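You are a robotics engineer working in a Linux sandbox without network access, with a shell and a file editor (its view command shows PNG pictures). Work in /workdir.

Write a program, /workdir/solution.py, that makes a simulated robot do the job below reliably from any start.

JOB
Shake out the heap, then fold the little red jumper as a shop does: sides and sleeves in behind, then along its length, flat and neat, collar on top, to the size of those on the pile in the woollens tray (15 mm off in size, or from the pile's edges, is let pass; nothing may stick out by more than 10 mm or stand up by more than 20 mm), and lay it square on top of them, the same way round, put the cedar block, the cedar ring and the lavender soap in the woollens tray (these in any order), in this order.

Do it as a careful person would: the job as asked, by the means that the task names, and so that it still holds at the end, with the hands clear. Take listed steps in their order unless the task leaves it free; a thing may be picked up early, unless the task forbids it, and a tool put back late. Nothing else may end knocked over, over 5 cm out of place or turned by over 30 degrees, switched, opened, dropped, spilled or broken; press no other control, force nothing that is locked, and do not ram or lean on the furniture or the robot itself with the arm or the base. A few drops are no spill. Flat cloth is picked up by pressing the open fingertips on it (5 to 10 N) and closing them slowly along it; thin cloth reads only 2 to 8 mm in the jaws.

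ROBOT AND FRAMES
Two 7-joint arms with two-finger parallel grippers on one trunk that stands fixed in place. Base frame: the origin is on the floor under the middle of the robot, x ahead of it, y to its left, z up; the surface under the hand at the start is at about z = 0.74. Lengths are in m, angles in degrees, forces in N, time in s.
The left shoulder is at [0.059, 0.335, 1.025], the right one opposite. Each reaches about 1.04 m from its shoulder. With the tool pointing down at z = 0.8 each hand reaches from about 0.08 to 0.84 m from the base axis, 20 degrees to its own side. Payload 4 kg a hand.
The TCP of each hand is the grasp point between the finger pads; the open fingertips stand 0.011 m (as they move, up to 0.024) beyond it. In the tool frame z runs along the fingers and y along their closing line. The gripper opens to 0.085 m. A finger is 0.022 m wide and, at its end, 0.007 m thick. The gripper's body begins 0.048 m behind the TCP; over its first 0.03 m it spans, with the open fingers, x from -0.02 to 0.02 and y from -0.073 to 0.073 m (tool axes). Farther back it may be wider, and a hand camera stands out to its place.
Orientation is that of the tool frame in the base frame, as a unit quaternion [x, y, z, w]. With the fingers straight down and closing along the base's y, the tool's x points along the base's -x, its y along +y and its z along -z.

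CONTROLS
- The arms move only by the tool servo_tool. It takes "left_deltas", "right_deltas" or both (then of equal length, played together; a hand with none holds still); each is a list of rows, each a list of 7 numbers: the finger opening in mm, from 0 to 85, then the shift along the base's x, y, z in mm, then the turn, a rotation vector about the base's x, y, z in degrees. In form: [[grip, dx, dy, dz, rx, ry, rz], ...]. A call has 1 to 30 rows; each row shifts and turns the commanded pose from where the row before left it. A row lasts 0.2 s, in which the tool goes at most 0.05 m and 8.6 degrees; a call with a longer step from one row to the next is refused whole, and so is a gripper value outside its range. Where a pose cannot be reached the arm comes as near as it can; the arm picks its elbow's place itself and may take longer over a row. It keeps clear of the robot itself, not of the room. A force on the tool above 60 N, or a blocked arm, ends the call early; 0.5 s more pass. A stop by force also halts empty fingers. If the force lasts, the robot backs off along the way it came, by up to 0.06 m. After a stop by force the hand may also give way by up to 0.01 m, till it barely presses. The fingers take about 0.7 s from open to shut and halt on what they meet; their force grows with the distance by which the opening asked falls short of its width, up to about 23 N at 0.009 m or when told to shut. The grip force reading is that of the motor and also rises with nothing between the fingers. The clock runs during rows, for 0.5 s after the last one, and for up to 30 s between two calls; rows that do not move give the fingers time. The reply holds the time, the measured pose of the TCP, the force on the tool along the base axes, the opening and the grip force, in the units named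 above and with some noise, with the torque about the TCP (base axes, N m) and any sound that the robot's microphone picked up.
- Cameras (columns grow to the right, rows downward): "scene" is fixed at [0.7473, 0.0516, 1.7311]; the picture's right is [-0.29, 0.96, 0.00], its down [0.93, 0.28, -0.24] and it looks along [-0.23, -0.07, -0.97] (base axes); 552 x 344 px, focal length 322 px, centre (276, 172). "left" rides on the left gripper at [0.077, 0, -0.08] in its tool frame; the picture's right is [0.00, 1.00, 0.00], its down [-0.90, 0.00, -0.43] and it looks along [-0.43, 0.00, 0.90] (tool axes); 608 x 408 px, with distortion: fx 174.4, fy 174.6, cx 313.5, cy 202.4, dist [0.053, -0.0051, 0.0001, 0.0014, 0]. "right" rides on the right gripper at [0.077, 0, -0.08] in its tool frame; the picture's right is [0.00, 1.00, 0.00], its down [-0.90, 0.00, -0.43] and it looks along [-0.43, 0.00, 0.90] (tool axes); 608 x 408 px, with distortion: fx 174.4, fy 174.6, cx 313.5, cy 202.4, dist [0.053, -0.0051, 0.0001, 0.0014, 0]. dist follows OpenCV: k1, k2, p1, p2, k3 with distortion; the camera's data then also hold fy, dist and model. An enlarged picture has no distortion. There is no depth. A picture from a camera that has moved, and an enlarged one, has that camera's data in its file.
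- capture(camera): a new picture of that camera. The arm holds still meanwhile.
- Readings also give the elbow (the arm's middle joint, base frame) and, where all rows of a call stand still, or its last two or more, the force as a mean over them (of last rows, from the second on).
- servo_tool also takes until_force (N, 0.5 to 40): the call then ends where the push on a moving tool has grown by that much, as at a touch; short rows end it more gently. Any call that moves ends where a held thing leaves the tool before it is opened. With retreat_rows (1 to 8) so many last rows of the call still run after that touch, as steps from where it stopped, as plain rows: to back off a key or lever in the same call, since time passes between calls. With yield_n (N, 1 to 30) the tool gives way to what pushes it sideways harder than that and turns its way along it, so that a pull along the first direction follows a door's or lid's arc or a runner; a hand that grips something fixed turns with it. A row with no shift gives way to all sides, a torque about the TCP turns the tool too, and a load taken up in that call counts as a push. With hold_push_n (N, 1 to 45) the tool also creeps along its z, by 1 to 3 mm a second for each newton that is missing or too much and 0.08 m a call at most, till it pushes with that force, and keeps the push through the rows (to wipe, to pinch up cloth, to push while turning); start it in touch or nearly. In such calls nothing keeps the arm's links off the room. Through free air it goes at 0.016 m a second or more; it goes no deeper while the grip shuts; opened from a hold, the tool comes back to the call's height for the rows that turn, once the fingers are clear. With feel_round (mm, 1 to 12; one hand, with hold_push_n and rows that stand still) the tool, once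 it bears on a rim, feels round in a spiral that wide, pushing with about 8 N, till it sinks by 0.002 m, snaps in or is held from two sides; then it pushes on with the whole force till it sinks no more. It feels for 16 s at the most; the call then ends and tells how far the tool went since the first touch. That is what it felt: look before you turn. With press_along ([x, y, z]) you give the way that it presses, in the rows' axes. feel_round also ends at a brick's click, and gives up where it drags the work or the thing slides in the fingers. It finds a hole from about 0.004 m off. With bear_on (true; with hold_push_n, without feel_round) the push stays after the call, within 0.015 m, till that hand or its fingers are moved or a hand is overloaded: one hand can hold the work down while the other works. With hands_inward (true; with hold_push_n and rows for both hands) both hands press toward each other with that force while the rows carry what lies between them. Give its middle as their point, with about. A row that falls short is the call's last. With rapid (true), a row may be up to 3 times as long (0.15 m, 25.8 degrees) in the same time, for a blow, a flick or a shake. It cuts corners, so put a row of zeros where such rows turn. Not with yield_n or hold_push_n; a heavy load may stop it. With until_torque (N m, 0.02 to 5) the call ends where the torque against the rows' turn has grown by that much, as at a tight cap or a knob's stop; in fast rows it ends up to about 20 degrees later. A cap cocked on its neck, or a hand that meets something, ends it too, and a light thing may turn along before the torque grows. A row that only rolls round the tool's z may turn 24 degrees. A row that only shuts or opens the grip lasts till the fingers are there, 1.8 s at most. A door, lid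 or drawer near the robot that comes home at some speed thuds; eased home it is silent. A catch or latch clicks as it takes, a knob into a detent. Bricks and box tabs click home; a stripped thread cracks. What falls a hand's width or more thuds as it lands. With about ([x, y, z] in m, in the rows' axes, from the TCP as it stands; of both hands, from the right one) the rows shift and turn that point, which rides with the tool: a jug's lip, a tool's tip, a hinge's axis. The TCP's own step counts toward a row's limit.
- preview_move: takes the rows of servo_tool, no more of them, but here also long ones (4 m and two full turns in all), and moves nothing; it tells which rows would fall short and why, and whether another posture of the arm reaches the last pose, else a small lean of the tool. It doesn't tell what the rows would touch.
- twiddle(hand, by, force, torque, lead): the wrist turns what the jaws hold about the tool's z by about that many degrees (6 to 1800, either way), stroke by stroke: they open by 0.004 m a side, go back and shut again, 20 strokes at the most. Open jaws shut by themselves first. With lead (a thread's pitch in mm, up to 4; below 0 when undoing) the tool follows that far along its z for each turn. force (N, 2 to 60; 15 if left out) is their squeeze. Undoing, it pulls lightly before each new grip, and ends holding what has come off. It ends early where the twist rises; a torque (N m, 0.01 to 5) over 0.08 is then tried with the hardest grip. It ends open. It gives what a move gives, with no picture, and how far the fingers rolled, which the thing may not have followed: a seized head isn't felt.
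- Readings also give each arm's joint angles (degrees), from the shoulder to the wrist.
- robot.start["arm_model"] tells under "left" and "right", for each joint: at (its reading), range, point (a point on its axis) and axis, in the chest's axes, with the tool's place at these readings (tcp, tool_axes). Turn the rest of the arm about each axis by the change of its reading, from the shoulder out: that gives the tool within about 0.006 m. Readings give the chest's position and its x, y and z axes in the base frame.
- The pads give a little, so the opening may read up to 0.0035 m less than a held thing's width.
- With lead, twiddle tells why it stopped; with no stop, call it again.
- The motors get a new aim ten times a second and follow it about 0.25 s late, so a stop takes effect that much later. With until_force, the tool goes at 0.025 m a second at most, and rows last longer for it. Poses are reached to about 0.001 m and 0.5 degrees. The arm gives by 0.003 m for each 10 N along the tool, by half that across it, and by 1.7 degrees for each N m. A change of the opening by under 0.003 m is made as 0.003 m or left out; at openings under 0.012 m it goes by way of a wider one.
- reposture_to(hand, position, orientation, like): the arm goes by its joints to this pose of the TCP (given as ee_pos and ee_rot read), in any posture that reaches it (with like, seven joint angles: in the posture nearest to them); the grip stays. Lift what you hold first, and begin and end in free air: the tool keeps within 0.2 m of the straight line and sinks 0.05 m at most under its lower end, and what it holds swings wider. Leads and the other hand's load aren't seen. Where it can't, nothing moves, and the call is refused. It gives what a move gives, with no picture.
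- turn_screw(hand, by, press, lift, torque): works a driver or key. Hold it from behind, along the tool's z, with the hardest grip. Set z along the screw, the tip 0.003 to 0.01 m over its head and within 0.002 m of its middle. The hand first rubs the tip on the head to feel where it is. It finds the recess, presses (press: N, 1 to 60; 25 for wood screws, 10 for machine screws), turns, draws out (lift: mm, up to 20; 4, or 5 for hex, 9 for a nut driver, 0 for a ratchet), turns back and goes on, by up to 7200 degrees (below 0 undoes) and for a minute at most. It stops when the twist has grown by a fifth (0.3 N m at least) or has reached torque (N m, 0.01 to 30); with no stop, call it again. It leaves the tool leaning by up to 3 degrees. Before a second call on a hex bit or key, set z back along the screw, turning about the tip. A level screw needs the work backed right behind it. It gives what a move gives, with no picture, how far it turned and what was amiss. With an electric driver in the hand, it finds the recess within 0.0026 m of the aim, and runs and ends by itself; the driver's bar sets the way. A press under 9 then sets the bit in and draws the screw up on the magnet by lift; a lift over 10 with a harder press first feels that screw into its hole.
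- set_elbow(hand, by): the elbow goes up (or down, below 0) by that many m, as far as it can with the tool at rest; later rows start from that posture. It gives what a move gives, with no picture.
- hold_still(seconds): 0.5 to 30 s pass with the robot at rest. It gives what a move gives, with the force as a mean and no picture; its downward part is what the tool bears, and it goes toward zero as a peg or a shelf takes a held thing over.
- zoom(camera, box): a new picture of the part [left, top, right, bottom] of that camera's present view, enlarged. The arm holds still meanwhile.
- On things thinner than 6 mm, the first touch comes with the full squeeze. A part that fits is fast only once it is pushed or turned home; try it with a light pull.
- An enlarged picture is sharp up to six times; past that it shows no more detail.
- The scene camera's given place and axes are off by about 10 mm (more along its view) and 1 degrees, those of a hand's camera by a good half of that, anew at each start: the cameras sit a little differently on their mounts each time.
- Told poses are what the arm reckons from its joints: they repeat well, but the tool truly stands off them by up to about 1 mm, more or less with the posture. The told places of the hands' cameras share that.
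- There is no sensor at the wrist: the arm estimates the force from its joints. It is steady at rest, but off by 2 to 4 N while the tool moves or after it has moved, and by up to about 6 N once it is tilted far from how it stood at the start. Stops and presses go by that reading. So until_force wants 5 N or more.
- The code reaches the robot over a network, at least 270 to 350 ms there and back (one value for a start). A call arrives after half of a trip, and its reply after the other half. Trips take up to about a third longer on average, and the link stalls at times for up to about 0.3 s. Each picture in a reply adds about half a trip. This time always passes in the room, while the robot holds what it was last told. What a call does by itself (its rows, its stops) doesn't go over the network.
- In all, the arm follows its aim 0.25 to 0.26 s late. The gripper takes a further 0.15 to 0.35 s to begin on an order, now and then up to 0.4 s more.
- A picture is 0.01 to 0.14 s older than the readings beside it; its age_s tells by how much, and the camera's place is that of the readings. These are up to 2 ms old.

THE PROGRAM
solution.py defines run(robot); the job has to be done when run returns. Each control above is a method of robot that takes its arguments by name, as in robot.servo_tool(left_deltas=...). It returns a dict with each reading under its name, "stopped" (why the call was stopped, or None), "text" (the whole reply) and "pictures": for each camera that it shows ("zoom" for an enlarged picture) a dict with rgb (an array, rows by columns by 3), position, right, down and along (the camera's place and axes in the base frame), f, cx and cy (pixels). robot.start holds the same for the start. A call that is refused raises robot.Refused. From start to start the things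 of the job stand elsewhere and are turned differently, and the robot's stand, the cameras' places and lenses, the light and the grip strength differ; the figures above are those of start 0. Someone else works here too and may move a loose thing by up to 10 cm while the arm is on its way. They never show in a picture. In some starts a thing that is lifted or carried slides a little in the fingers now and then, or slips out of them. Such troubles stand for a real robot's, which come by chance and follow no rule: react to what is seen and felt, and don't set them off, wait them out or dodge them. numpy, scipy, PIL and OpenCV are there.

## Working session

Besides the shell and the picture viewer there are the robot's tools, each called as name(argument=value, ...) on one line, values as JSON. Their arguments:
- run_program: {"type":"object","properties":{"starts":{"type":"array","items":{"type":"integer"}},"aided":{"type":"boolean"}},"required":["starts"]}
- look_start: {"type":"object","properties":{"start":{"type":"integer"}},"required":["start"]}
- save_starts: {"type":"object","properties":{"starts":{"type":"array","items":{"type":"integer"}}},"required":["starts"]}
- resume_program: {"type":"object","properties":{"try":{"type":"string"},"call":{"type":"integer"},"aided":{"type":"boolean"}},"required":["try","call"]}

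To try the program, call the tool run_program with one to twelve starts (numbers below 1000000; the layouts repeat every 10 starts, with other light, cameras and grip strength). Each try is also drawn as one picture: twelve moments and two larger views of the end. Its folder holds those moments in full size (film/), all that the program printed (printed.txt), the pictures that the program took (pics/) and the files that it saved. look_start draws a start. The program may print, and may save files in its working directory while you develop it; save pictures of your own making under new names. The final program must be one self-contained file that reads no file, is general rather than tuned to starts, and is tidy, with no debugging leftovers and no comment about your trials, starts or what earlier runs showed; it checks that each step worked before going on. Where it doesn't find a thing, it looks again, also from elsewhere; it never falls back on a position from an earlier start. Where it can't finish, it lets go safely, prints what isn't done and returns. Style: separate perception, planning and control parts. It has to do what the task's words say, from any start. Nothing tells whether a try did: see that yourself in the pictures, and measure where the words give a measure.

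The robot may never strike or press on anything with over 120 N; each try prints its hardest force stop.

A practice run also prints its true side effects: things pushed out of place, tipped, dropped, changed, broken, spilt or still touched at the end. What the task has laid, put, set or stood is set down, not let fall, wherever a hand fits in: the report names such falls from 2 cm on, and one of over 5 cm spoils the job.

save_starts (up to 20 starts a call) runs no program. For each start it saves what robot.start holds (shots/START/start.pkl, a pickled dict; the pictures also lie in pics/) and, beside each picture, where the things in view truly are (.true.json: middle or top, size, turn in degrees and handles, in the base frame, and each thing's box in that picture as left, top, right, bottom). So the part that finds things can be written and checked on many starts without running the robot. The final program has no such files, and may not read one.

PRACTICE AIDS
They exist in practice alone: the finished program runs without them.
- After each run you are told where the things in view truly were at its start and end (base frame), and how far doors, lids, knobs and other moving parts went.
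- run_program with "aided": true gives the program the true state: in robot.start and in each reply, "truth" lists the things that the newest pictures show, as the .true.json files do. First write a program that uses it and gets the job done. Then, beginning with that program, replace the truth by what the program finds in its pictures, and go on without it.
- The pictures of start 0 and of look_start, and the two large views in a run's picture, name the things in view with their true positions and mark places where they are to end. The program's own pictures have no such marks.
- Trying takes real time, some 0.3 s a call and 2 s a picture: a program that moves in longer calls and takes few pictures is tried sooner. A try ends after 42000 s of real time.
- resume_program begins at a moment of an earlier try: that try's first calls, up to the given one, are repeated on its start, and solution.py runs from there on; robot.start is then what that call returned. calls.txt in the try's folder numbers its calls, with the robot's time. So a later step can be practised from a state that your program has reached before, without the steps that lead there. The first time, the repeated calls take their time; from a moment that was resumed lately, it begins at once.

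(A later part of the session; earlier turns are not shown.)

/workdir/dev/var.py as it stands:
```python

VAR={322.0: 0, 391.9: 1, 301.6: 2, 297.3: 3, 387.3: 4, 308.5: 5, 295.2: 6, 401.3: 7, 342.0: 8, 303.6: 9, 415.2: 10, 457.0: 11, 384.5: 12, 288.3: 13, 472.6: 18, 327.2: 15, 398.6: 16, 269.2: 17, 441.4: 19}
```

View /tmp/a.png

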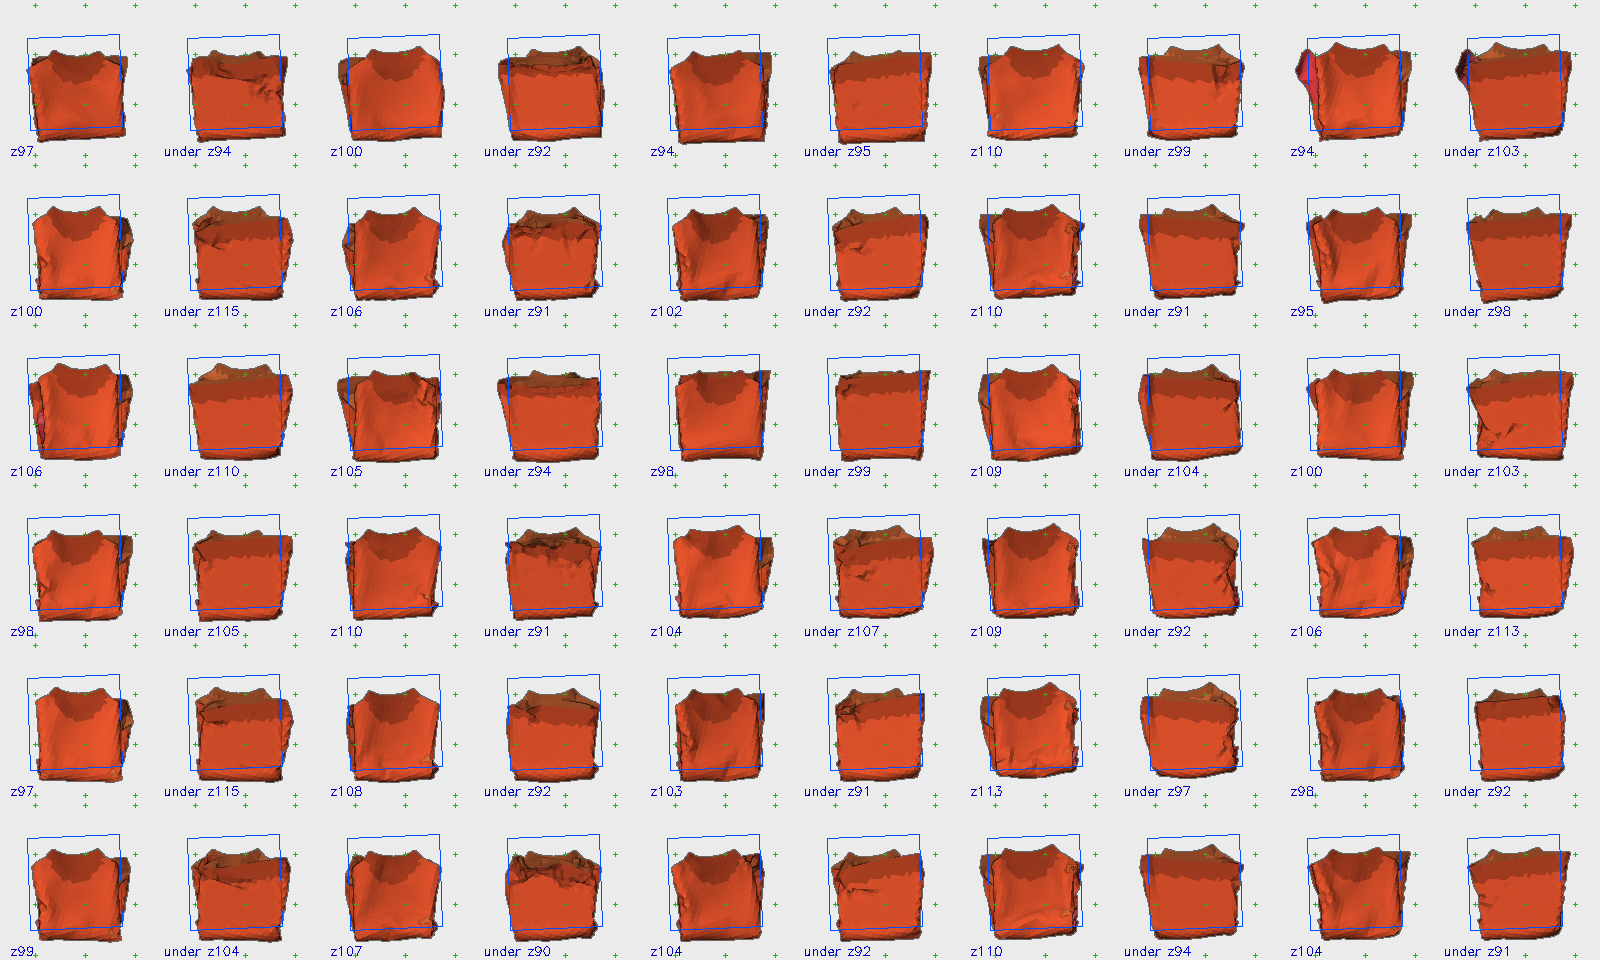

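```bash
cd /workdir/dev; ls -la . src sim; wc -l src/*; cat build.sh
```

```text
.:
total 8944
drwxr-xr-x 6 agent agent    4096 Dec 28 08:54 .
drwxr-xr-x 7 agent agent    4096 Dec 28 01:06 ..
-rwxr-xr-x 1 agent agent     229 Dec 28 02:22 build.sh
-rw-r--r-- 1 agent agent    2334 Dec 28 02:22 devwrap.py
-rw-r--r-- 1 agent agent    3056 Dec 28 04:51 dry.py
-rw-r--r-- 1 agent agent     689 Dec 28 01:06 e1.py
-rw-r--r-- 1 agent agent     902 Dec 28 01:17 e2.py
-rw-r--r-- 1 agent agent    3565 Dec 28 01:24 e3.py
-rw-r--r-- 1 agent agent    2222 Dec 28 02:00 e4.py
-rw-r--r-- 1 agent agent    5890 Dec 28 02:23 e5.py
-rw-r--r-- 1 agent agent    5999 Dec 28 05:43 e6.py
-rw-r--r-- 1 agent agent    1979 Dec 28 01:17 kin.py
-rw-r--r-- 1 agent agent    3524 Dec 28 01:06 lib0.py
-rw-r--r-- 1 agent agent    7164 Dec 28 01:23 lib1.py
-rw-r--r-- 1 agent agent    1560 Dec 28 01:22 load.txt
-rw-r--r-- 1 agent agent     711 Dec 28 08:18 lst.py
-rw-r--r-- 1 agent agent 1069776 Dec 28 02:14 m.png
-rw-r--r-- 1 agent agent 2973204 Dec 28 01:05 m0.png
-rw-r--r-- 1 agent agent 2894819 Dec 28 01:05 m1.png
-rw-r--r-- 1 agent agent 2055177 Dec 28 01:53 m2.png
-rw-r--r-- 1 agent agent    3587 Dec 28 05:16 mock.py
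-rw-r--r-- 1 agent agent     608 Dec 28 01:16 mont.py
-rw-r--r-- 1 agent agent    1461 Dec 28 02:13 mounts5.pkl
-rw-r--r-- 1 agent agent     716 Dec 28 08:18 seq.py
drwxr-xr-x 2 agent agent    4096 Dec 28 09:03 sim
drwxr-xr-x 2 agent agent    4096 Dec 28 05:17 src
drwxr-xr-x 2 agent agent    4096 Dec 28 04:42 src_e5
drwxr-xr-x 2 agent agent    4096 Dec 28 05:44 src_e6
-rw-r--r-- 1 agent agent     676 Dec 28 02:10 t1.py
-rw-r--r-- 1 agent agent     984 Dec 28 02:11 t2.py
-rw-r--r-- 1 agent agent     937 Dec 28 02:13 t3.py
-rw-r--r-- 1 agent agent     745 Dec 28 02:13 t4.py
-rw-r--r-- 1 agent agent     213 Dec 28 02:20 t5.py
-rw-r--r-- 1 agent agent     894 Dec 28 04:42 t6.py
-rw-r--r-- 1 agent agent     234 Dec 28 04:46 t7.py
-rw-r--r-- 1 agent agent    2566 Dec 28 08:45 t8.py
-rw-r--r-- 1 agent agent     955 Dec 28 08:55 t9.py
-rw-r--r-- 1 agent agent     787 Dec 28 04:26 tops.py
-rw-r--r-- 1 agent agent    1042 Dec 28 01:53 util.py
-rw-r--r-- 1 agent agent     205 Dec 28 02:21 var.py

sim:
total 96
drwxr-xr-x 2 agent agent  4096 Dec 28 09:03 .
drwxr-xr-x 6 agent agent  4096 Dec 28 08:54 ..
-rw-r--r-- 1 agent agent   852 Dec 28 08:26 c1.py
-rw-r--r-- 1 agent agent 17803 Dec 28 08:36 cloth.py
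-rw-r--r-- 1 agent agent   488 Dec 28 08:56 f1.py
-rw-r--r-- 1 agent agent   932 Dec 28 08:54 f2.py
-rw-r--r-- 1 agent agent  1169 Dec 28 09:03 f3.py
-rw-r--r-- 1 agent agent  1980 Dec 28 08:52 flow.py
-rw-r--r-- 1 agent agent  1027 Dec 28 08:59 g1.py
-rw-r--r-- 1 agent agent  7156 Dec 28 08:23 jit.py
-rw-r--r-- 1 agent agent  4441 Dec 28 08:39 lab.py
-rw-r--r-- 1 agent agent  4696 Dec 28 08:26 robot.py
-rw-r--r-- 1 agent agent  1772 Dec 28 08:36 x1.py
-rw-r--r-- 1 agent agent  1342 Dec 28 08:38 x2.py
-rw-r--r-- 1 agent agent   805 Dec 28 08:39 x3.py
-rw-r--r-- 1 agent agent  1537 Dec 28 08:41 x4.py
-rw-r--r-- 1 agent agent  1875 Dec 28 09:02 y1.py

src:
total 88
drwxr-xr-x 2 agent agent  4096 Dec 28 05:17 .
drwxr-xr-x 6 agent agent  4096 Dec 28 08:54 ..
-rw-r--r-- 1 agent agent  1818 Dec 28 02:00 00_head.py
-rw-r--r-- 1 agent agent  3917 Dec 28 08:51 10_camera.py
-rw-r--r-- 1 agent agent  4279 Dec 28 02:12 15_things.py
-rw-r--r-- 1 agent agent  2646 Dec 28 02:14 17_tray.py
-rw-r--r-- 1 agent agent  9626 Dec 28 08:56 20_cloth.py
-rw-r--r-- 1 agent agent  6523 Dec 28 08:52 30_tool.py
-rw-r--r-- 1 agent agent  8541 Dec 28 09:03 35_paths.py
-rw-r--r-- 1 agent agent  2451 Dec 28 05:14 40_grasp.py
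-rw-r--r-- 1 agent agent  6430 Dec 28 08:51 50_control.py
-rw-r--r-- 1 agent agent 12370 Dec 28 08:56 60_job.py
   68 src/00_head.py
   93 src/10_camera.py
   90 src/15_things.py
   63 src/17_tray.py
  204 src/20_cloth.py
  160 src/30_tool.py
  163 src/35_paths.py
   54 src/40_grasp.py
  134 src/50_control.py
  262 src/60_job.py
 1291 total
#!/bin/bash
# usage: build.sh [experiment.py]   (with the development wrapper);  build.sh final
cd /workdir/dev
if [ "$1" = final ]; then cat src/*.py > ../solution.py; else cat src/*.py var.py $1 devwrap.py > ../solution.py; fi
```

```bash
cd /workdir/dev; cat src/00_head.py src/10_camera.py src/15_things.py src/17_tray.py
```

```text
"""Shake out a jumper, fold it, lay it on the pile and put the small things in the tray.

Parts: geometry, perception (pictures in, measures out), planning (measures in,
hand paths out), control (hand paths to the robot) and the job that ties them up.
Lengths are in metres, angles in degrees and finger openings in millimetres.
"""
from dataclasses import dataclass, replace

import cv2
import numpy as np
from scipy import ndimage
from scipy.optimize import least_squares
from scipy.spatial.transform import Rotation

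HANDS = ("left", "right")
OTHER = {"left": "right", "right": "left"}
SIDE = {"left": 1, "right": -1}
SHOULDER = {"left": np.array([0.059, 0.335, 1.025]), "right": np.array([0.059, -0.335, 1.025])}
TABLE = 0.74
UP = np.array([0.0, 0.0, 1.0])


class Setback(Exception):
    """A step did not come out as it should."""


# ---------------------------------------------------------------- geometry

def norm(v):
    return float(np.linalg.norm(v))


def unit(v):
    return np.asarray(v, float) / (norm(v) + 1e-12)


def azimuth(v):
    return float(np.degrees(np.arctan2(v[1], v[0])))


def heading(angle):
    return np.array([np.cos(np.radians(angle)), np.sin(np.radians(angle))])


def wrap(angle, period=360):
    return (angle + period / 2) % period - period / 2


def above(xy, height):
    return np.array([xy[0], xy[1], TABLE + height])


@dataclass
class Frame:
    """A frame on the table: v runs along the azimuth `angle`, u to the left of that."""
    origin: np.ndarray
    angle: float

    @property
    def axes(self):
        return np.array([heading(self.angle + 90), heading(self.angle)])

    def world(self, uv):
        return self.origin + np.asarray(uv, float) @ self.axes

    def local(self, xy):
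        return (np.asarray(xy, float)[..., :2] - self.origin) @ self.axes.T


# -------------------------------------------------------------- perception

class View:
    """A picture with its camera; `mount` (turn, shift) corrects the camera's told place."""

    def __init__(self, picture, mount=np.zeros(6)):
        self.picture = picture
        self.rgb = picture["rgb"]
        told = np.array([picture["right"], picture["down"], picture["along"]]).T
        self.axes = told @ Rotation.from_rotvec(mount[:3]).as_matrix()
        self.position = picture["position"] + told @ mount[3:]
        self.focal = np.array([picture["f"], picture.get("fy", picture["f"])])
        self.centre = np.array([picture["cx"], picture["cy"]]) - 0.5
        self.dist = np.array(picture.get("dist", np.zeros(5)), float)

    def project(self, points):
        p = (np.atleast_2d(points) - self.position) @ self.axes
        x, y = (p[:, :2] / np.maximum(p[:, 2:], 1e-3)).T
        k1, k2, p1, p2, k3 = self.dist
        r2 = np.minimum(x * x + y * y, 6.0)
        gain = 1 + r2 * (k1 + r2 * (k2 + r2 * k3))
        bent = np.c_[x * gain + 2 * p1 * x * y + p2 * (r2 + 2 * x * x),
                     y * gain + 2 * p2 * x * y + p1 * (r2 + 2 * y * y)]
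        return bent * self.focal + self.centre

    def rays(self, pixels):
        flat = ((np.asarray(pixels, float) - self.centre) / self.focal).reshape(-1, 1, 2)
        xy = cv2.undistortPoints(flat, np.eye(3), self.dist).reshape(-1, 2)
        return np.c_[xy, np.ones(len(xy))] @ self.axes.T

    def on_plane(self, pixels, height):
        rays = self.rays(pixels)
        along = (TABLE + height - self.position[2]) / np.minimum(rays[:, 2:], -1e-3)
        return (self.position + rays * along)[:, :2]

    def box(self, points):
        """The part of the picture that holds these points."""
        pixels = self.project(points)
        size = np.array(self.rgb.shape[1::-1])
        low = np.clip(pixels.min(0), 0, size - 20)
        high = np.clip(pixels.max(0), low + 20, size)
        return [int(v) for v in (*low, *high)]


class Plan:
    """A view redrawn as seen from straight above: rows run along v, columns along u."""

    def __init__(self, view, frame, u_range, v_range, height, step=0.001):
        self.view, self.frame, self.step, self.height = view, frame, step, height
        self.corner = np.array([u_range[0], v_range[0]])
        grid = np.stack(np.meshgrid(np.arange(*u_range, step), np.arange(*v_range, step)), -1)
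        xy = frame.world(grid.reshape(-1, 2))
        pixels = view.project(np.c_[xy, np.full(len(xy), TABLE + height)])
        pixels = pixels.reshape(grid.shape).astype(np.float32)
        self.uv = grid
        self.rgb = cv2.remap(view.rgb.astype(np.float32), pixels, None, cv2.INTER_LINEAR)
        self.seen = np.all((pixels >= 0) & (pixels <= np.array(view.rgb.shape[1::-1]) - 1), axis=-1)

    def world(self, cells):
        """Table points of cells given as (column, row)."""
        return self.frame.world(self.corner + np.asarray(cells, float) * self.step)

    def points(self, mask):
        return self.frame.world(self.uv[mask])

    def sample(self, layer, xy):
        cells = (self.frame.local(xy) - self.corner) / self.step
        return ndimage.map_coordinates(layer.astype(np.float32), [cells[..., 1], cells[..., 0]], order=1)


BASE = Frame(np.zeros(2), 0.0)


def disc(radius):
    return cv2.getStructuringElement(cv2.MORPH_ELLIPSE, (2 * int(radius) + 1,) * 2)


def opened(mask, radius):
    return cv2.morphologyEx(mask.astype(np.uint8), cv2.MORPH_OPEN, disc(radius)) > 0


def closed(mask, radius):
    return cv2.morphologyEx(mask.astype(np.uint8), cv2.MORPH_CLOSE, disc(radius)) > 0


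def grown(mask, radius):
    return cv2.dilate(mask.astype(np.uint8), disc(radius)) > 0


def largest(mask):
    count, labels, stats, _ = cv2.connectedComponentsWithStats(mask.astype(np.uint8))
    return labels == 1 + np.argmax(stats[1:, cv2.CC_STAT_AREA]) if count > 1 else mask


def tints(plan):
    """How much redder and how much bluer than the table each cell is."""
    logs = np.log(cv2.GaussianBlur(plan.rgb, (0, 0), 1.0) + 4)
    red, blue = logs[..., 0] - logs[..., 1], logs[..., 2] - logs[..., 1]
    pale = plan.seen & (np.abs(red) < 0.17) & (logs[..., 1] > np.log(45))
    if not pale.any():
        return red, blue
    return red - np.median(red[pale]), blue - np.median(blue[pale])


@dataclass
class Thing:
    """A small thing: its middle on the table and the azimuth of its long side."""
    name: str
    xy: np.ndarray
    angle: float
    pixel: np.ndarray
    view: View


THING_SIZE = {"cedar block": (0.045, 0.028, 0.020), "cedar ring": (0.037, 0.037, 0.017),
              "lavender soap": (0.050, 0.032, 0.020)}
THING_MIDDLE = 0.0095
ROUNDING = 0.003     # what the rounded edges take off the outline


def silhouette(plan, name, xy, angle, floor):
    """The cells that a small thing would cover if it lay there."""
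    length, width, height = np.array(THING_SIZE[name]) - ROUNDING
    if name == "cedar ring":
        outline = length / 2 * heading(np.arange(0, 360, 15)).T
    else:
        outline = np.array([[1, 1], [1, -1], [-1, -1], [-1, 1]]) * [width / 2, length / 2]
    eye, level = plan.view.position[:2], plan.view.position[2] - TABLE
    points = np.vstack([eye + (Frame(xy, angle).world(outline) - eye) * (level - plan.height) / (level - z)
                        for z in (floor + ROUNDING / 2, floor + ROUNDING / 2 + height)])
    cells = np.round(16 * (plan.frame.local(points) - plan.corner) / plan.step).astype(np.int32)
    return cv2.fillConvexPoly(np.zeros(plan.seen.shape, np.uint8), cv2.convexHull(cells), 1, shift=4) > 0


def find_things(view, x_range=(0.5, 0.92), y_range=(-0.45, 0.3), floor=0.0):
    """The small things that this view shows whole."""
    plan = Plan(view, BASE, y_range, x_range, floor + THING_MIDDLE)
    red, blue = tints(plan)
    lit = plan.seen & (plan.rgb.max(-1) > 26)
    things = []
    for names, mask in ((["lavender soap"], blue > 0.2), (["cedar block", "cedar ring"], red > 0.33)):
        count, labels, stats, _ = cv2.connectedComponentsWithStats(opened(lit & mask, 2).astype(np.uint8))
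        for label in range(1, count):
            left, top, columns, rows, area = stats[label]
            if not 500 < area < 3800:
                continue
            u, v = plan.corner + np.array([left + columns / 2, top + rows / 2]) * plan.step
            patch = Plan(view, BASE, (u - 0.05, u + 0.05), (v - 0.05, v + 0.05), plan.height)
            solid = ndimage.binary_fill_holes(plan.sample(labels == label, BASE.world(patch.uv)) > 0.5)
            if not patch.seen[grown(solid, 3)].all():
                continue
            xy = patch.points(solid).mean(0)
            fits = []
            for name in names:
                for angle in [0] if name == "cedar ring" else range(0, 180, 3):
                    shape = silhouette(patch, name, xy, angle, floor)
                    fits.append(((shape & solid).sum() / (shape | solid).sum(), name, angle))
            fit, name, angle = max(fits)
            if fit > 0.78:
                things.append(Thing(name, xy, angle, view.project(above(xy, plan.height))[0], view))
    return things


def calibrate(sightings):
    """How each hand camera sits on its mount, from (hand, thing) sightings out of several poses."""
    places, groups = [], []
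    for _, thing in sightings:
        near = [i for i, place in enumerate(places) if norm(place - thing.xy) < 0.033]
        groups.append(near[0] if near else len(places))
        if not near:
            places.append(thing.xy)
    spread = np.tile([0.009] * 3 + [0.004] * 3, 2)

    def misfit(x):
        mounts = dict(zip(HANDS, x[:12].reshape(2, 6)))
        misses = [View(thing.view.picture, mounts[hand]).on_plane([thing.pixel], THING_MIDDLE)[0]
                  - x[12:].reshape(-1, 2)[group] for (hand, thing), group in zip(sightings, groups)]
        return np.r_[np.ravel(misses) / 0.0007, 0.5 * x[:12] / spread]

    fit = least_squares(misfit, np.r_[np.zeros(12), np.ravel(places)], loss="soft_l1", x_scale=0.005)
    fit = least_squares(misfit, fit.x, loss="cauchy", f_scale=1.5, x_scale=0.005)
    return dict(zip(HANDS, fit.x[:12].reshape(2, 6)))


@dataclass
class Box:
    """A rectangle on the table; its size is given along u and along v of its frame."""
    frame: Frame
    size: np.ndarray

    def corners(self, margin=0.0):
        return self.frame.world(np.array([[1, 1], [1, -1], [-1, -1], [-1, 1]]) * (self.size / 2 + margin))


def fit_box(plan, mask, near=0.0):
    """The rectangle that the mask's sides follow, its v axis within 45 degrees of `near`."""
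    outline = max(cv2.findContours(mask.astype(np.uint8), cv2.RETR_EXTERNAL, cv2.CHAIN_APPROX_NONE)[0], key=len)
    points = plan.world(outline[:, 0])
    angle = near + wrap(-cv2.minAreaRect(outline)[2] - near + plan.frame.angle, 90)
    uv = Frame(np.zeros(2), angle).local(points)

    def gaps(x):
        return (np.abs(Frame(x[:2], x[2]).local(points)) - x[3:] / 2).max(1) / 0.001

    fit = least_squares(gaps, [*plan.points(mask).mean(0), angle, *np.ptp(uv, axis=0)],
                        loss="soft_l1", x_scale=[0.01, 0.01, 5, 0.01, 0.01]).x
    return Box(Frame(fit[:2], fit[2]), fit[3:] + plan.step)


TRAY_RIM, TRAY_FLOOR, TRAY_WALL = 0.022, 0.005, 0.006
PILE_TOP, PILE_EDGE = 0.056, 0.04


def wood_mask(plan):
    red, blue = tints(plan)
    return plan.seen & (red > 0.1) & (red < 0.5) & (blue < -0.25)


def find_tray(view):
    """The tray's rim, or None."""
    plan = Plan(view, BASE, (-0.2, 0.245), (0.245, 0.66), TRAY_RIM)
    wood = largest(opened(closed(wood_mask(plan), 3), 1))
    if wood.sum() * plan.step ** 2 < 0.012:
        return None
    hull = cv2.convexHull(np.argwhere(wood)[:, ::-1].astype(np.int32))
    tray = fit_box(plan, cv2.fillConvexPoly(np.zeros(wood.shape, np.uint8), hull, 1) > 0)
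    return tray if np.all((tray.size > 0.24) & (tray.size < 0.32)) else None


def find_pile(view, tray):
    """The top jumper of the pile, or None."""
    plan = Plan(view, tray.frame, (-0.2, 0.2), (-0.2, 0.2), PILE_EDGE)
    rim = view.on_plane(view.project([above(xy, TRAY_RIM) for xy in tray.corners(-0.003)]), PILE_EDGE)
    cells = np.round((plan.frame.local(rim) - plan.corner) / plan.step).astype(np.int32)
    inside = cv2.fillConvexPoly(np.zeros(plan.seen.shape, np.uint8), cells, 1) > 0
    red, _ = tints(plan)
    green = plan.rgb[..., 1]
    middle = np.linalg.norm(plan.uv, axis=-1) < 0.04
    knit = inside & (red < 0.6 * np.median(red[middle]) + 0.4 * np.percentile(red[inside], 75))
    knit &= green > 0.45 * np.median(green[middle])
    knit = largest(opened(ndimage.binary_fill_holes(closed(opened(knit, 2), 4)), 8))
    if not knit.any():
        return None
    pile = fit_box(plan, knit)
    return pile if np.all((pile.size > 0.15) & (pile.size < 0.22)) else None
```

```bash
cd /workdir/dev; cat src/20_cloth.py src/30_tool.py
```

```text
# The jumper lying flat, in a frame at the middle of its hem with v toward the collar.
HEM_WIDTH = 0.257
HALF_BODY = np.array([[0.1285, 0], [0.131, 0.035], [0.149, 0.12], [0.152, 0.206], [0.128, 0.316],
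                      [0.061, 0.352], [0.047, 0.369], [0, 0.356]])
NECK_BASE, COLLAR_TIP, COLLAR_TOP = HALF_BODY[5:]
BELOW_ARMS, WHOLE_LENGTH = np.linspace(0.02, 0.13, 12), np.linspace(0.03, 0.31, 29)


class Cloth:
    """The jumper's outline as seen from above."""

    def __init__(self, view, height, step=0.0015):
        self.view = view
        self.plan = Plan(view, BASE, (-1.15, 0.3), (0.15, 0.95), height, step)
        red, _ = tints(self.plan)
        self.mask = largest(opened(closed(self.plan.seen & (red > 0.42) & (self.plan.rgb[..., 0] > 16), 2), 1))
        self.points = self.plan.points(self.mask)
        self.area = len(self.points) * step ** 2

    def covers(self, xy):
        return self.plan.sample(self.mask, xy) > 0.5

    def outline(self):
        lines = cv2.findContours(self.mask.astype(np.uint8), cv2.RETR_EXTERNAL, cv2.CHAIN_APPROX_NONE)[0]
        return self.plan.world(max(lines, key=len)[:, 0])

    def edge(self, start, direction, reach):
        """How far from `start` the cloth ends toward an azimuth (`reach` if it doesn't)."""
        steps = np.arange(0, reach, 0.001)
        bare = ~self.covers(start + steps[:, None] * heading(direction))
        return steps[np.argmax(bare)] if bare.any() else reach

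    def side(self, frame, side, places):
        """How far from the frame's v axis the cloth ends on one side, at each of these places along it."""
        return np.array([self.edge(frame.world([0, v]), frame.angle + 90 * side, 0.3) for v in places])

    def ends(self, frame, start, places):
        """Where along v the cloth ends behind and ahead of `start`, at each of these places across."""
        return np.array([[start + way * self.edge(frame.world([u, start]), frame.angle + 90 - 90 * way, 0.35)
                          for u in places] for way in (-1, 1)])

    def thickest(self):
        depth = cv2.distanceTransform(self.mask.astype(np.uint8), cv2.DIST_L2, 3)
        return self.plan.points(depth > 0.8 * depth.max()).mean(0)

    def corners(self, leg=0.022):
        """The outline's outward corners, each with the direction in which it points."""
        line = self.outline()
        count = int(leg / self.plan.step)
        a, b = np.roll(line, count, 0) - line, np.roll(line, -count, 0) - line
        a, b = (side / (np.linalg.norm(side, axis=1, keepdims=True) + 1e-9) for side in (a, b))
        sharpness = np.sum(a * b, axis=1)
        peaks = (sharpness > -0.62) & (sharpness == ndimage.maximum_filter1d(sharpness, count, mode="wrap"))
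        found = [(line[i], -unit(a[i] + b[i])) for i in np.flatnonzero(peaks)]
        return [(xy, out) for xy, out in found if not self.covers((xy + 0.008 * out)[None])[0]]


@dataclass
class End:
    """The end of a strand of cloth: where to pinch it, the azimuth it points to and its width there."""
    xy: np.ndarray
    angle: float
    width: float


def strand_end(points, direction):
    """The end that lies farthest in a direction."""
    tip = points[np.argmax(points @ direction)]
    points = points[np.linalg.norm(points - tip, axis=1) < 0.11]
    close = np.linalg.norm(points - tip, axis=1) < 0.065
    for _ in range(3):
        behind = (points[close] @ direction).max() - points @ direction
        end, stem = points[close & (behind < 0.035)], points[(behind > 0.04) & (behind < 0.075)]
        if len(stem):
            direction = unit(direction + unit(end.mean(0) - stem.mean(0)))
    frame = Frame(end.mean(0), azimuth(direction))
    uv = frame.local(end)
    return End(frame.world([0, np.percentile(uv[:, 1], 95) - 0.018]), frame.angle, np.ptp(uv[:, 0]))


def find_hem(cloth, collarward):
    """The frame of the jumper by its hem, and the hem's width; None if no hem shows."""
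    best, corners = None, cloth.corners()
    for a, a_out in corners:
        for b, b_out in corners:
            width, frame = norm(a - b), Frame((a + b) / 2, azimuth(a - b) - 90)
            if not 0.2 < width < 0.285 or abs(wrap(frame.angle - collarward)) > 45:
                continue
            across = np.linspace(-0.42, 0.42, 25) * width
            inside = np.mean([cloth.covers(frame.world(np.c_[across, 0 * across + v])) for v in (0.02, 0.04, 0.08)])
            outside = np.mean(cloth.covers(frame.world(np.c_[across, 0 * across - 0.015])))
            square = (a_out @ heading(frame.angle + 135) + b_out @ heading(frame.angle - 135)) / 2
            score = inside - outside + square - 8 * abs(width - HEM_WIDTH)
            if score > (best[0] if best else 1.25):
                best = score, frame, width
    return best and best[1:]


def centred(cloth, frame, places):
    """The frame set true by the cloth's two sides at these places along it, and moved to its hem."""
    for _ in range(2):
        left, right = (cloth.side(frame, side, places) for side in (1, -1))
        shift, slope = least_squares(lambda x: x[0] + x[1] * places - (left - right) / 2, [0, 0],
                                     loss="soft_l1", f_scale=0.002).x
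        frame = Frame(frame.world([shift, 0]), frame.angle + np.degrees(np.arctan(slope)))
    return Frame(frame.world([0, np.median(cloth.ends(frame, 0.1, np.linspace(-0.05, 0.05, 7))[0])]), frame.angle)


def fit_collar(cloth, frame):
    """The jumper's frame as its collar and shoulders give it, and how badly their outline fits."""
    mask = cloth.mask.astype(np.uint8)
    depth = cv2.distanceTransform(mask, cv2.DIST_L2, 3) - cv2.distanceTransform(1 - mask, cv2.DIST_L2, 3)
    depth = cv2.GaussianBlur(depth, (0, 0), 1) * cloth.plan.step
    half = HALF_BODY[4:] - COLLAR_TOP
    along = np.r_[0, np.cumsum(np.linalg.norm(np.diff(half, axis=0), axis=1))]
    half = np.transpose([np.interp(np.linspace(0.05, along[-1], 16), along, column) for column in half.T])
    outline = np.vstack([half, half * [-1, 1]])
    top = np.median(cloth.ends(frame, 0.2, [-0.02, 0, 0.02])[1])

    def placed(x):
        return Frame(frame.world([0.01 * x[0], top + 0.01 * x[1]]), frame.angle + 5 * x[2])

    best = min((least_squares(lambda x: cloth.plan.sample(depth, placed(x).world(outline)) / 0.002, [u, 0, 0],
                              loss="soft_l1", bounds=(-7, 7)) for u in np.linspace(-5, 5, 5)), key=lambda fit: fit.cost)
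    collar = placed(best.x)
    return Frame(collar.world(-COLLAR_TOP), collar.angle), best.cost / len(outline)


def front_seam(view, frame, height):
    """How clearly the deep curve shows that the collar's seam has on the front alone."""
    plan = Plan(view, frame, (-0.09, 0.09), (0.24, 0.39), height)
    light = np.log(plan.rgb[..., 0] + 4)
    lines = np.clip(cv2.GaussianBlur(light, (0, 0), 4) - cv2.GaussianBlur(light, (0, 0), 1.3), -0.1, 0.1)
    turns = np.radians(np.linspace(-42, 42, 31))
    shift, dip, radius = (values.reshape(-1, 1) for values in np.meshgrid(
        np.arange(-0.016, 0.017, 0.002), np.arange(0.028, 0.066, 0.001), [0.04, 0.05, 0.06, 0.07]))
    seams = np.stack([shift + 0.058 * np.sin(turns), NECK_BASE[1] - dip + radius * (1 - np.cos(turns))], -1)
    return float(np.percentile(plan.sample(lines, frame.world(seams)), 25, axis=1).max())


@dataclass
class Body:
    """The jumper lying at full length: its frame by the hem and by the collar, and how well it lies."""
    cloth: Cloth
    hem: Frame
    collar: Frame
    collar_misfit: float
    seam: float

    @classmethod
    def measure(cls, cloth, frame, places):
        hem = centred(cloth, frame, places)
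        collar, misfit = fit_collar(cloth, hem)
        return cls(cloth, hem, collar, misfit, front_seam(cloth.view, collar, cloth.plan.height))

    @property
    def neck(self):
        """The top of the collar, in the hem's frame."""
        return self.hem.local(self.collar.world(COLLAR_TOP))

    @property
    def shows_collar(self):
        return self.collar_misfit < 1.7

    @property
    def front_up(self):
        return self.seam > 0.012

    def widths(self, places):
        return sum(self.cloth.side(self.hem, side, places) for side in (1, -1))

    def lies_flat(self):
        places = np.linspace(0.03, 0.13, 6)
        narrow = (2 * np.interp(places, *HALF_BODY[:4, ::-1].T) - self.widths(places)).max()
        return (self.shows_collar and narrow < 0.04 and abs(self.neck[0]) < 0.025 and self.neck[1] > 0.31
                and abs(self.collar.angle - self.hem.angle) < 12)

    @property
    def left(self):
        """Which side of the jumper, +1 or -1, is the one on the robot's left."""
        return 1 if abs(wrap(self.hem.angle)) < 90 else -1

    def shoulder_bare(self):
        """Whether no sleeve lies on or under the left shoulder."""
        us = np.linspace(0.075, 0.118, 12)
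        beyond = np.c_[self.left * us, np.interp(us, *HALF_BODY[5:3:-1].T) + 0.016]
        return not self.cloth.covers(self.collar.world(beyond)).any()

    def trailing_sleeve(self):
        """A place on the left sleeve where it trails past the shoulder, or None."""
        us = np.arange(0.055, 0.3, 0.001)
        for v in (0.395, 0.38, 0.365, 0.35):
            places = self.collar.world(np.c_[self.left * us, 0 * us + v])
            run = largest(self.cloth.covers(places)[None])[0]
            if run.sum() > 20:
                return places[run].mean(0)
        return None


def extent(cloth, frame):
    """The least and the greatest u and v that the cloth takes up in a frame."""
    return np.percentile(frame.local(cloth.outline()), [0.5, 99.5], axis=0)


# ---------------------------------------------------------------- planning

UPPER_ARM, FOREARM = 0.421, 0.314
WRIST = 0.3095               # from the wrist's centre to the TCP
ARM_SPAN = (0.295, 0.705)    # the wrist stays between these distances from its shoulder
WRIST_BEND = 94              # and is bent no more than this
FAST, BRISK, EASY, SLOW = 0.12, 0.075, 0.045, 0.02   # metres a row


@dataclass
class Aim:
    """Where a hand is to be; what is None stays as it is."""
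    pos: np.ndarray = None
    rot: Rotation = None
    grip: float = None


@dataclass
class Step:
    """A straight stretch of the path of one hand or both."""
    aims: dict
    speed: float = EASY
    rows: int = 1


def leant(rot, lean, toward):
    """The orientation with its fingers swung toward an azimuth."""
    x, y = heading(toward)
    return Rotation.from_rotvec(np.radians(lean) * np.array([y, -x, 0])) * rot


def tool(camera, lean=0.0, toward=None):
    """Fingers down with the camera on the side of an azimuth, then leant toward that or another azimuth."""
    upright = Rotation.from_euler("z", camera, degrees=True) * Rotation.from_euler("x", 180, degrees=True)
    return leant(upright, lean, camera if toward is None else toward)


def camera_side(rot):
    return azimuth(rot.apply([0, 1, 0])) + 90


def outward(hand, xy):
    return azimuth(xy[:2] - SHOULDER[hand][:2])


def yaw(hand, aim):
    """The camera's azimuth, counted so that the last joint doesn't pass half a turn."""
    out = outward(hand, aim.pos)
    return out + wrap(camera_side(aim.rot) - out)


def reaches(hand, xy, rot):
    return ARM_SPAN[0] < norm(tips_at(xy, 0.03, rot) - WRIST * rot.apply(UP) - SHOULDER[hand]) < ARM_SPAN[1]


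def within_reach(hand, pos, rot):
    """The orientation, leant from or toward the shoulder just as far as the arm's span and its wrist need."""
    out, fingers = pos - SHOULDER[hand], rot.apply(UP)
    leans = np.radians(np.arange(-100, 30, 0.25))
    angles = np.maximum(np.arccos(np.clip(fingers @ unit(out), -1, 1)) + leans, 0)
    ahead = norm(out) * np.cos(angles) - WRIST
    span = np.hypot(ahead, norm(out) * np.sin(angles))
    slant = np.arccos(np.clip((FOREARM ** 2 + span ** 2 - UPPER_ARM ** 2) / (2 * FOREARM * span), -1, 1))
    easy = (ARM_SPAN[0] < span) & (span < ARM_SPAN[1]) & (np.arccos(ahead / span) - slant < np.radians(WRIST_BEND))
    lean = min(leans[easy], key=abs, default=leans[np.argmin(span)])
    return Rotation.from_rotvec(unit(np.cross(out, fingers)) * lean) * rot


def tip_reach(opening):
    """How far the fingertips stand beyond the TCP."""
    return float(np.interp(opening, [0, 20, 40, 60, 85], [0.0237, 0.0237, 0.0221, 0.0186, 0.0105]))


def tips_at(xy, height, rot, opening=0):
    """The TCP's place that brings the fingertips over xy with their lowest corner at that height."""
    corner = np.abs(rot.as_matrix()[2, :2]) @ [0.011, 0.007 + opening / 2000]
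    return above(xy, height + corner) - tip_reach(opening) * rot.apply(UP)


def single(hand, xy, height, rot, grip=None):
    """One hand with its fingertips at a place."""
    for _ in range(4):
        rot = within_reach(hand, tips_at(xy, height, rot), rot)
    return {hand: Aim(tips_at(xy, height, rot), rot, grip)}


@dataclass
class Hold:
    """Cloth between both hands: how far apart they are, and the side of each one's camera,
    counted from their line, which runs from the right hand to the left one."""
    span: float
    cameras: dict

    def between(self, points, lean=12.0, pitch=0.0):
        """The fingertips at points (x, y, height); they lean together and, by `pitch`, to the line's right."""
        line, aims = azimuth(points["left"] - points["right"]), {}
        for hand, point in points.items():
            rot = leant(tool(line + self.cameras[hand], lean, line + 90 + 90 * SIDE[hand]), pitch, line - 90)
            aims.update(single(hand, point[:2], point[2], rot))
        return aims

    def at(self, middle, height, line=90.0, **leans):
        half = self.span / 2 * heading(line)
        return self.between({hand: np.r_[middle + SIDE[hand] * half, height] for hand in HANDS}, **leans)


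def pause(hands, rows, grip=None):
    return Step({hand: Aim(grip=grip) for hand in hands}, rows=rows)


def raised(aims, by, grip=None):
    return {hand: Aim(aim.pos + by * UP, aim.rot, grip) for hand, aim in aims.items()}


def let_go(aims, opening=28):
    """Opens the hands where they stand and lifts them off."""
    return [pause(aims, 1, opening), pause(aims, 3), Step(raised(aims, 0.045), 0.025), Step(raised(aims, 0.13), EASY)]


REST = Aim(np.array([0.40, 0.30, 1.05]), tool(-30, 10))


def lookout(xy):
    """A hand's pose for a picture of the table round a point."""
    return Aim(np.array([max(xy[0] - 0.05, 0.42), xy[1], 1.13]), tool(0, 12))


@dataclass
class Pinch:
    """A pinch of cloth: its middle on the table, the tool's orientation and the opening it starts from."""
    xy: np.ndarray
    rot: Rotation
    opening: float
    inward: float             # the azimuth in which a second try moves
    floor: float = -0.003     # the height that the fingertips are sent to


def pinch_tool(hand, xy, camera, lean=0.0):
    """Jaws level and the camera toward an azimuth, swung and leant from there as little as the reach needs."""
    off = wrap(outward(hand, xy) - camera, 180)
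    choices = [(np.clip(off, -swing, swing), tilt) for swing in range(0, 61, 5) for tilt in range(-22, 44, 2)]
    for swing, tilt in sorted(choices, key=lambda choice: 2 * abs(choice[0]) + abs(choice[1] - lean)):
        if reaches(hand, xy, tool(camera + swing, tilt)):
            return tool(camera + swing, tilt)
    raise Setback(f"the {hand} hand can't reach the cloth")


def pinch_steps(pinches):
    """Down onto the cloth with open fingers, then slowly shut, the fingertips keeping their height."""
    def stage(part, lift=0.0, lagging=0.0):
        creep = 0.0016 * (part == 0)     # a row that only shuts would wait for the fingers
        return {hand: Aim(tips_at(p.xy + creep * heading(camera_side(p.rot)), p.floor + lift, p.rot,
                                  min(part + lagging, 1) * p.opening), p.rot, part * p.opening)
                for hand, p in pinches.items()}

    count = 4 if max(p.opening for p in pinches.values()) > 50 else 3
    closing = [Step(stage(1 - row / count, lagging=1 / count)) for row in range(1, count + 1)]
    return [Step(stage(1, 0.04), EASY), Step(stage(1), SLOW), Step(stage(1)), *closing, Step(stage(0), rows=2)]
```

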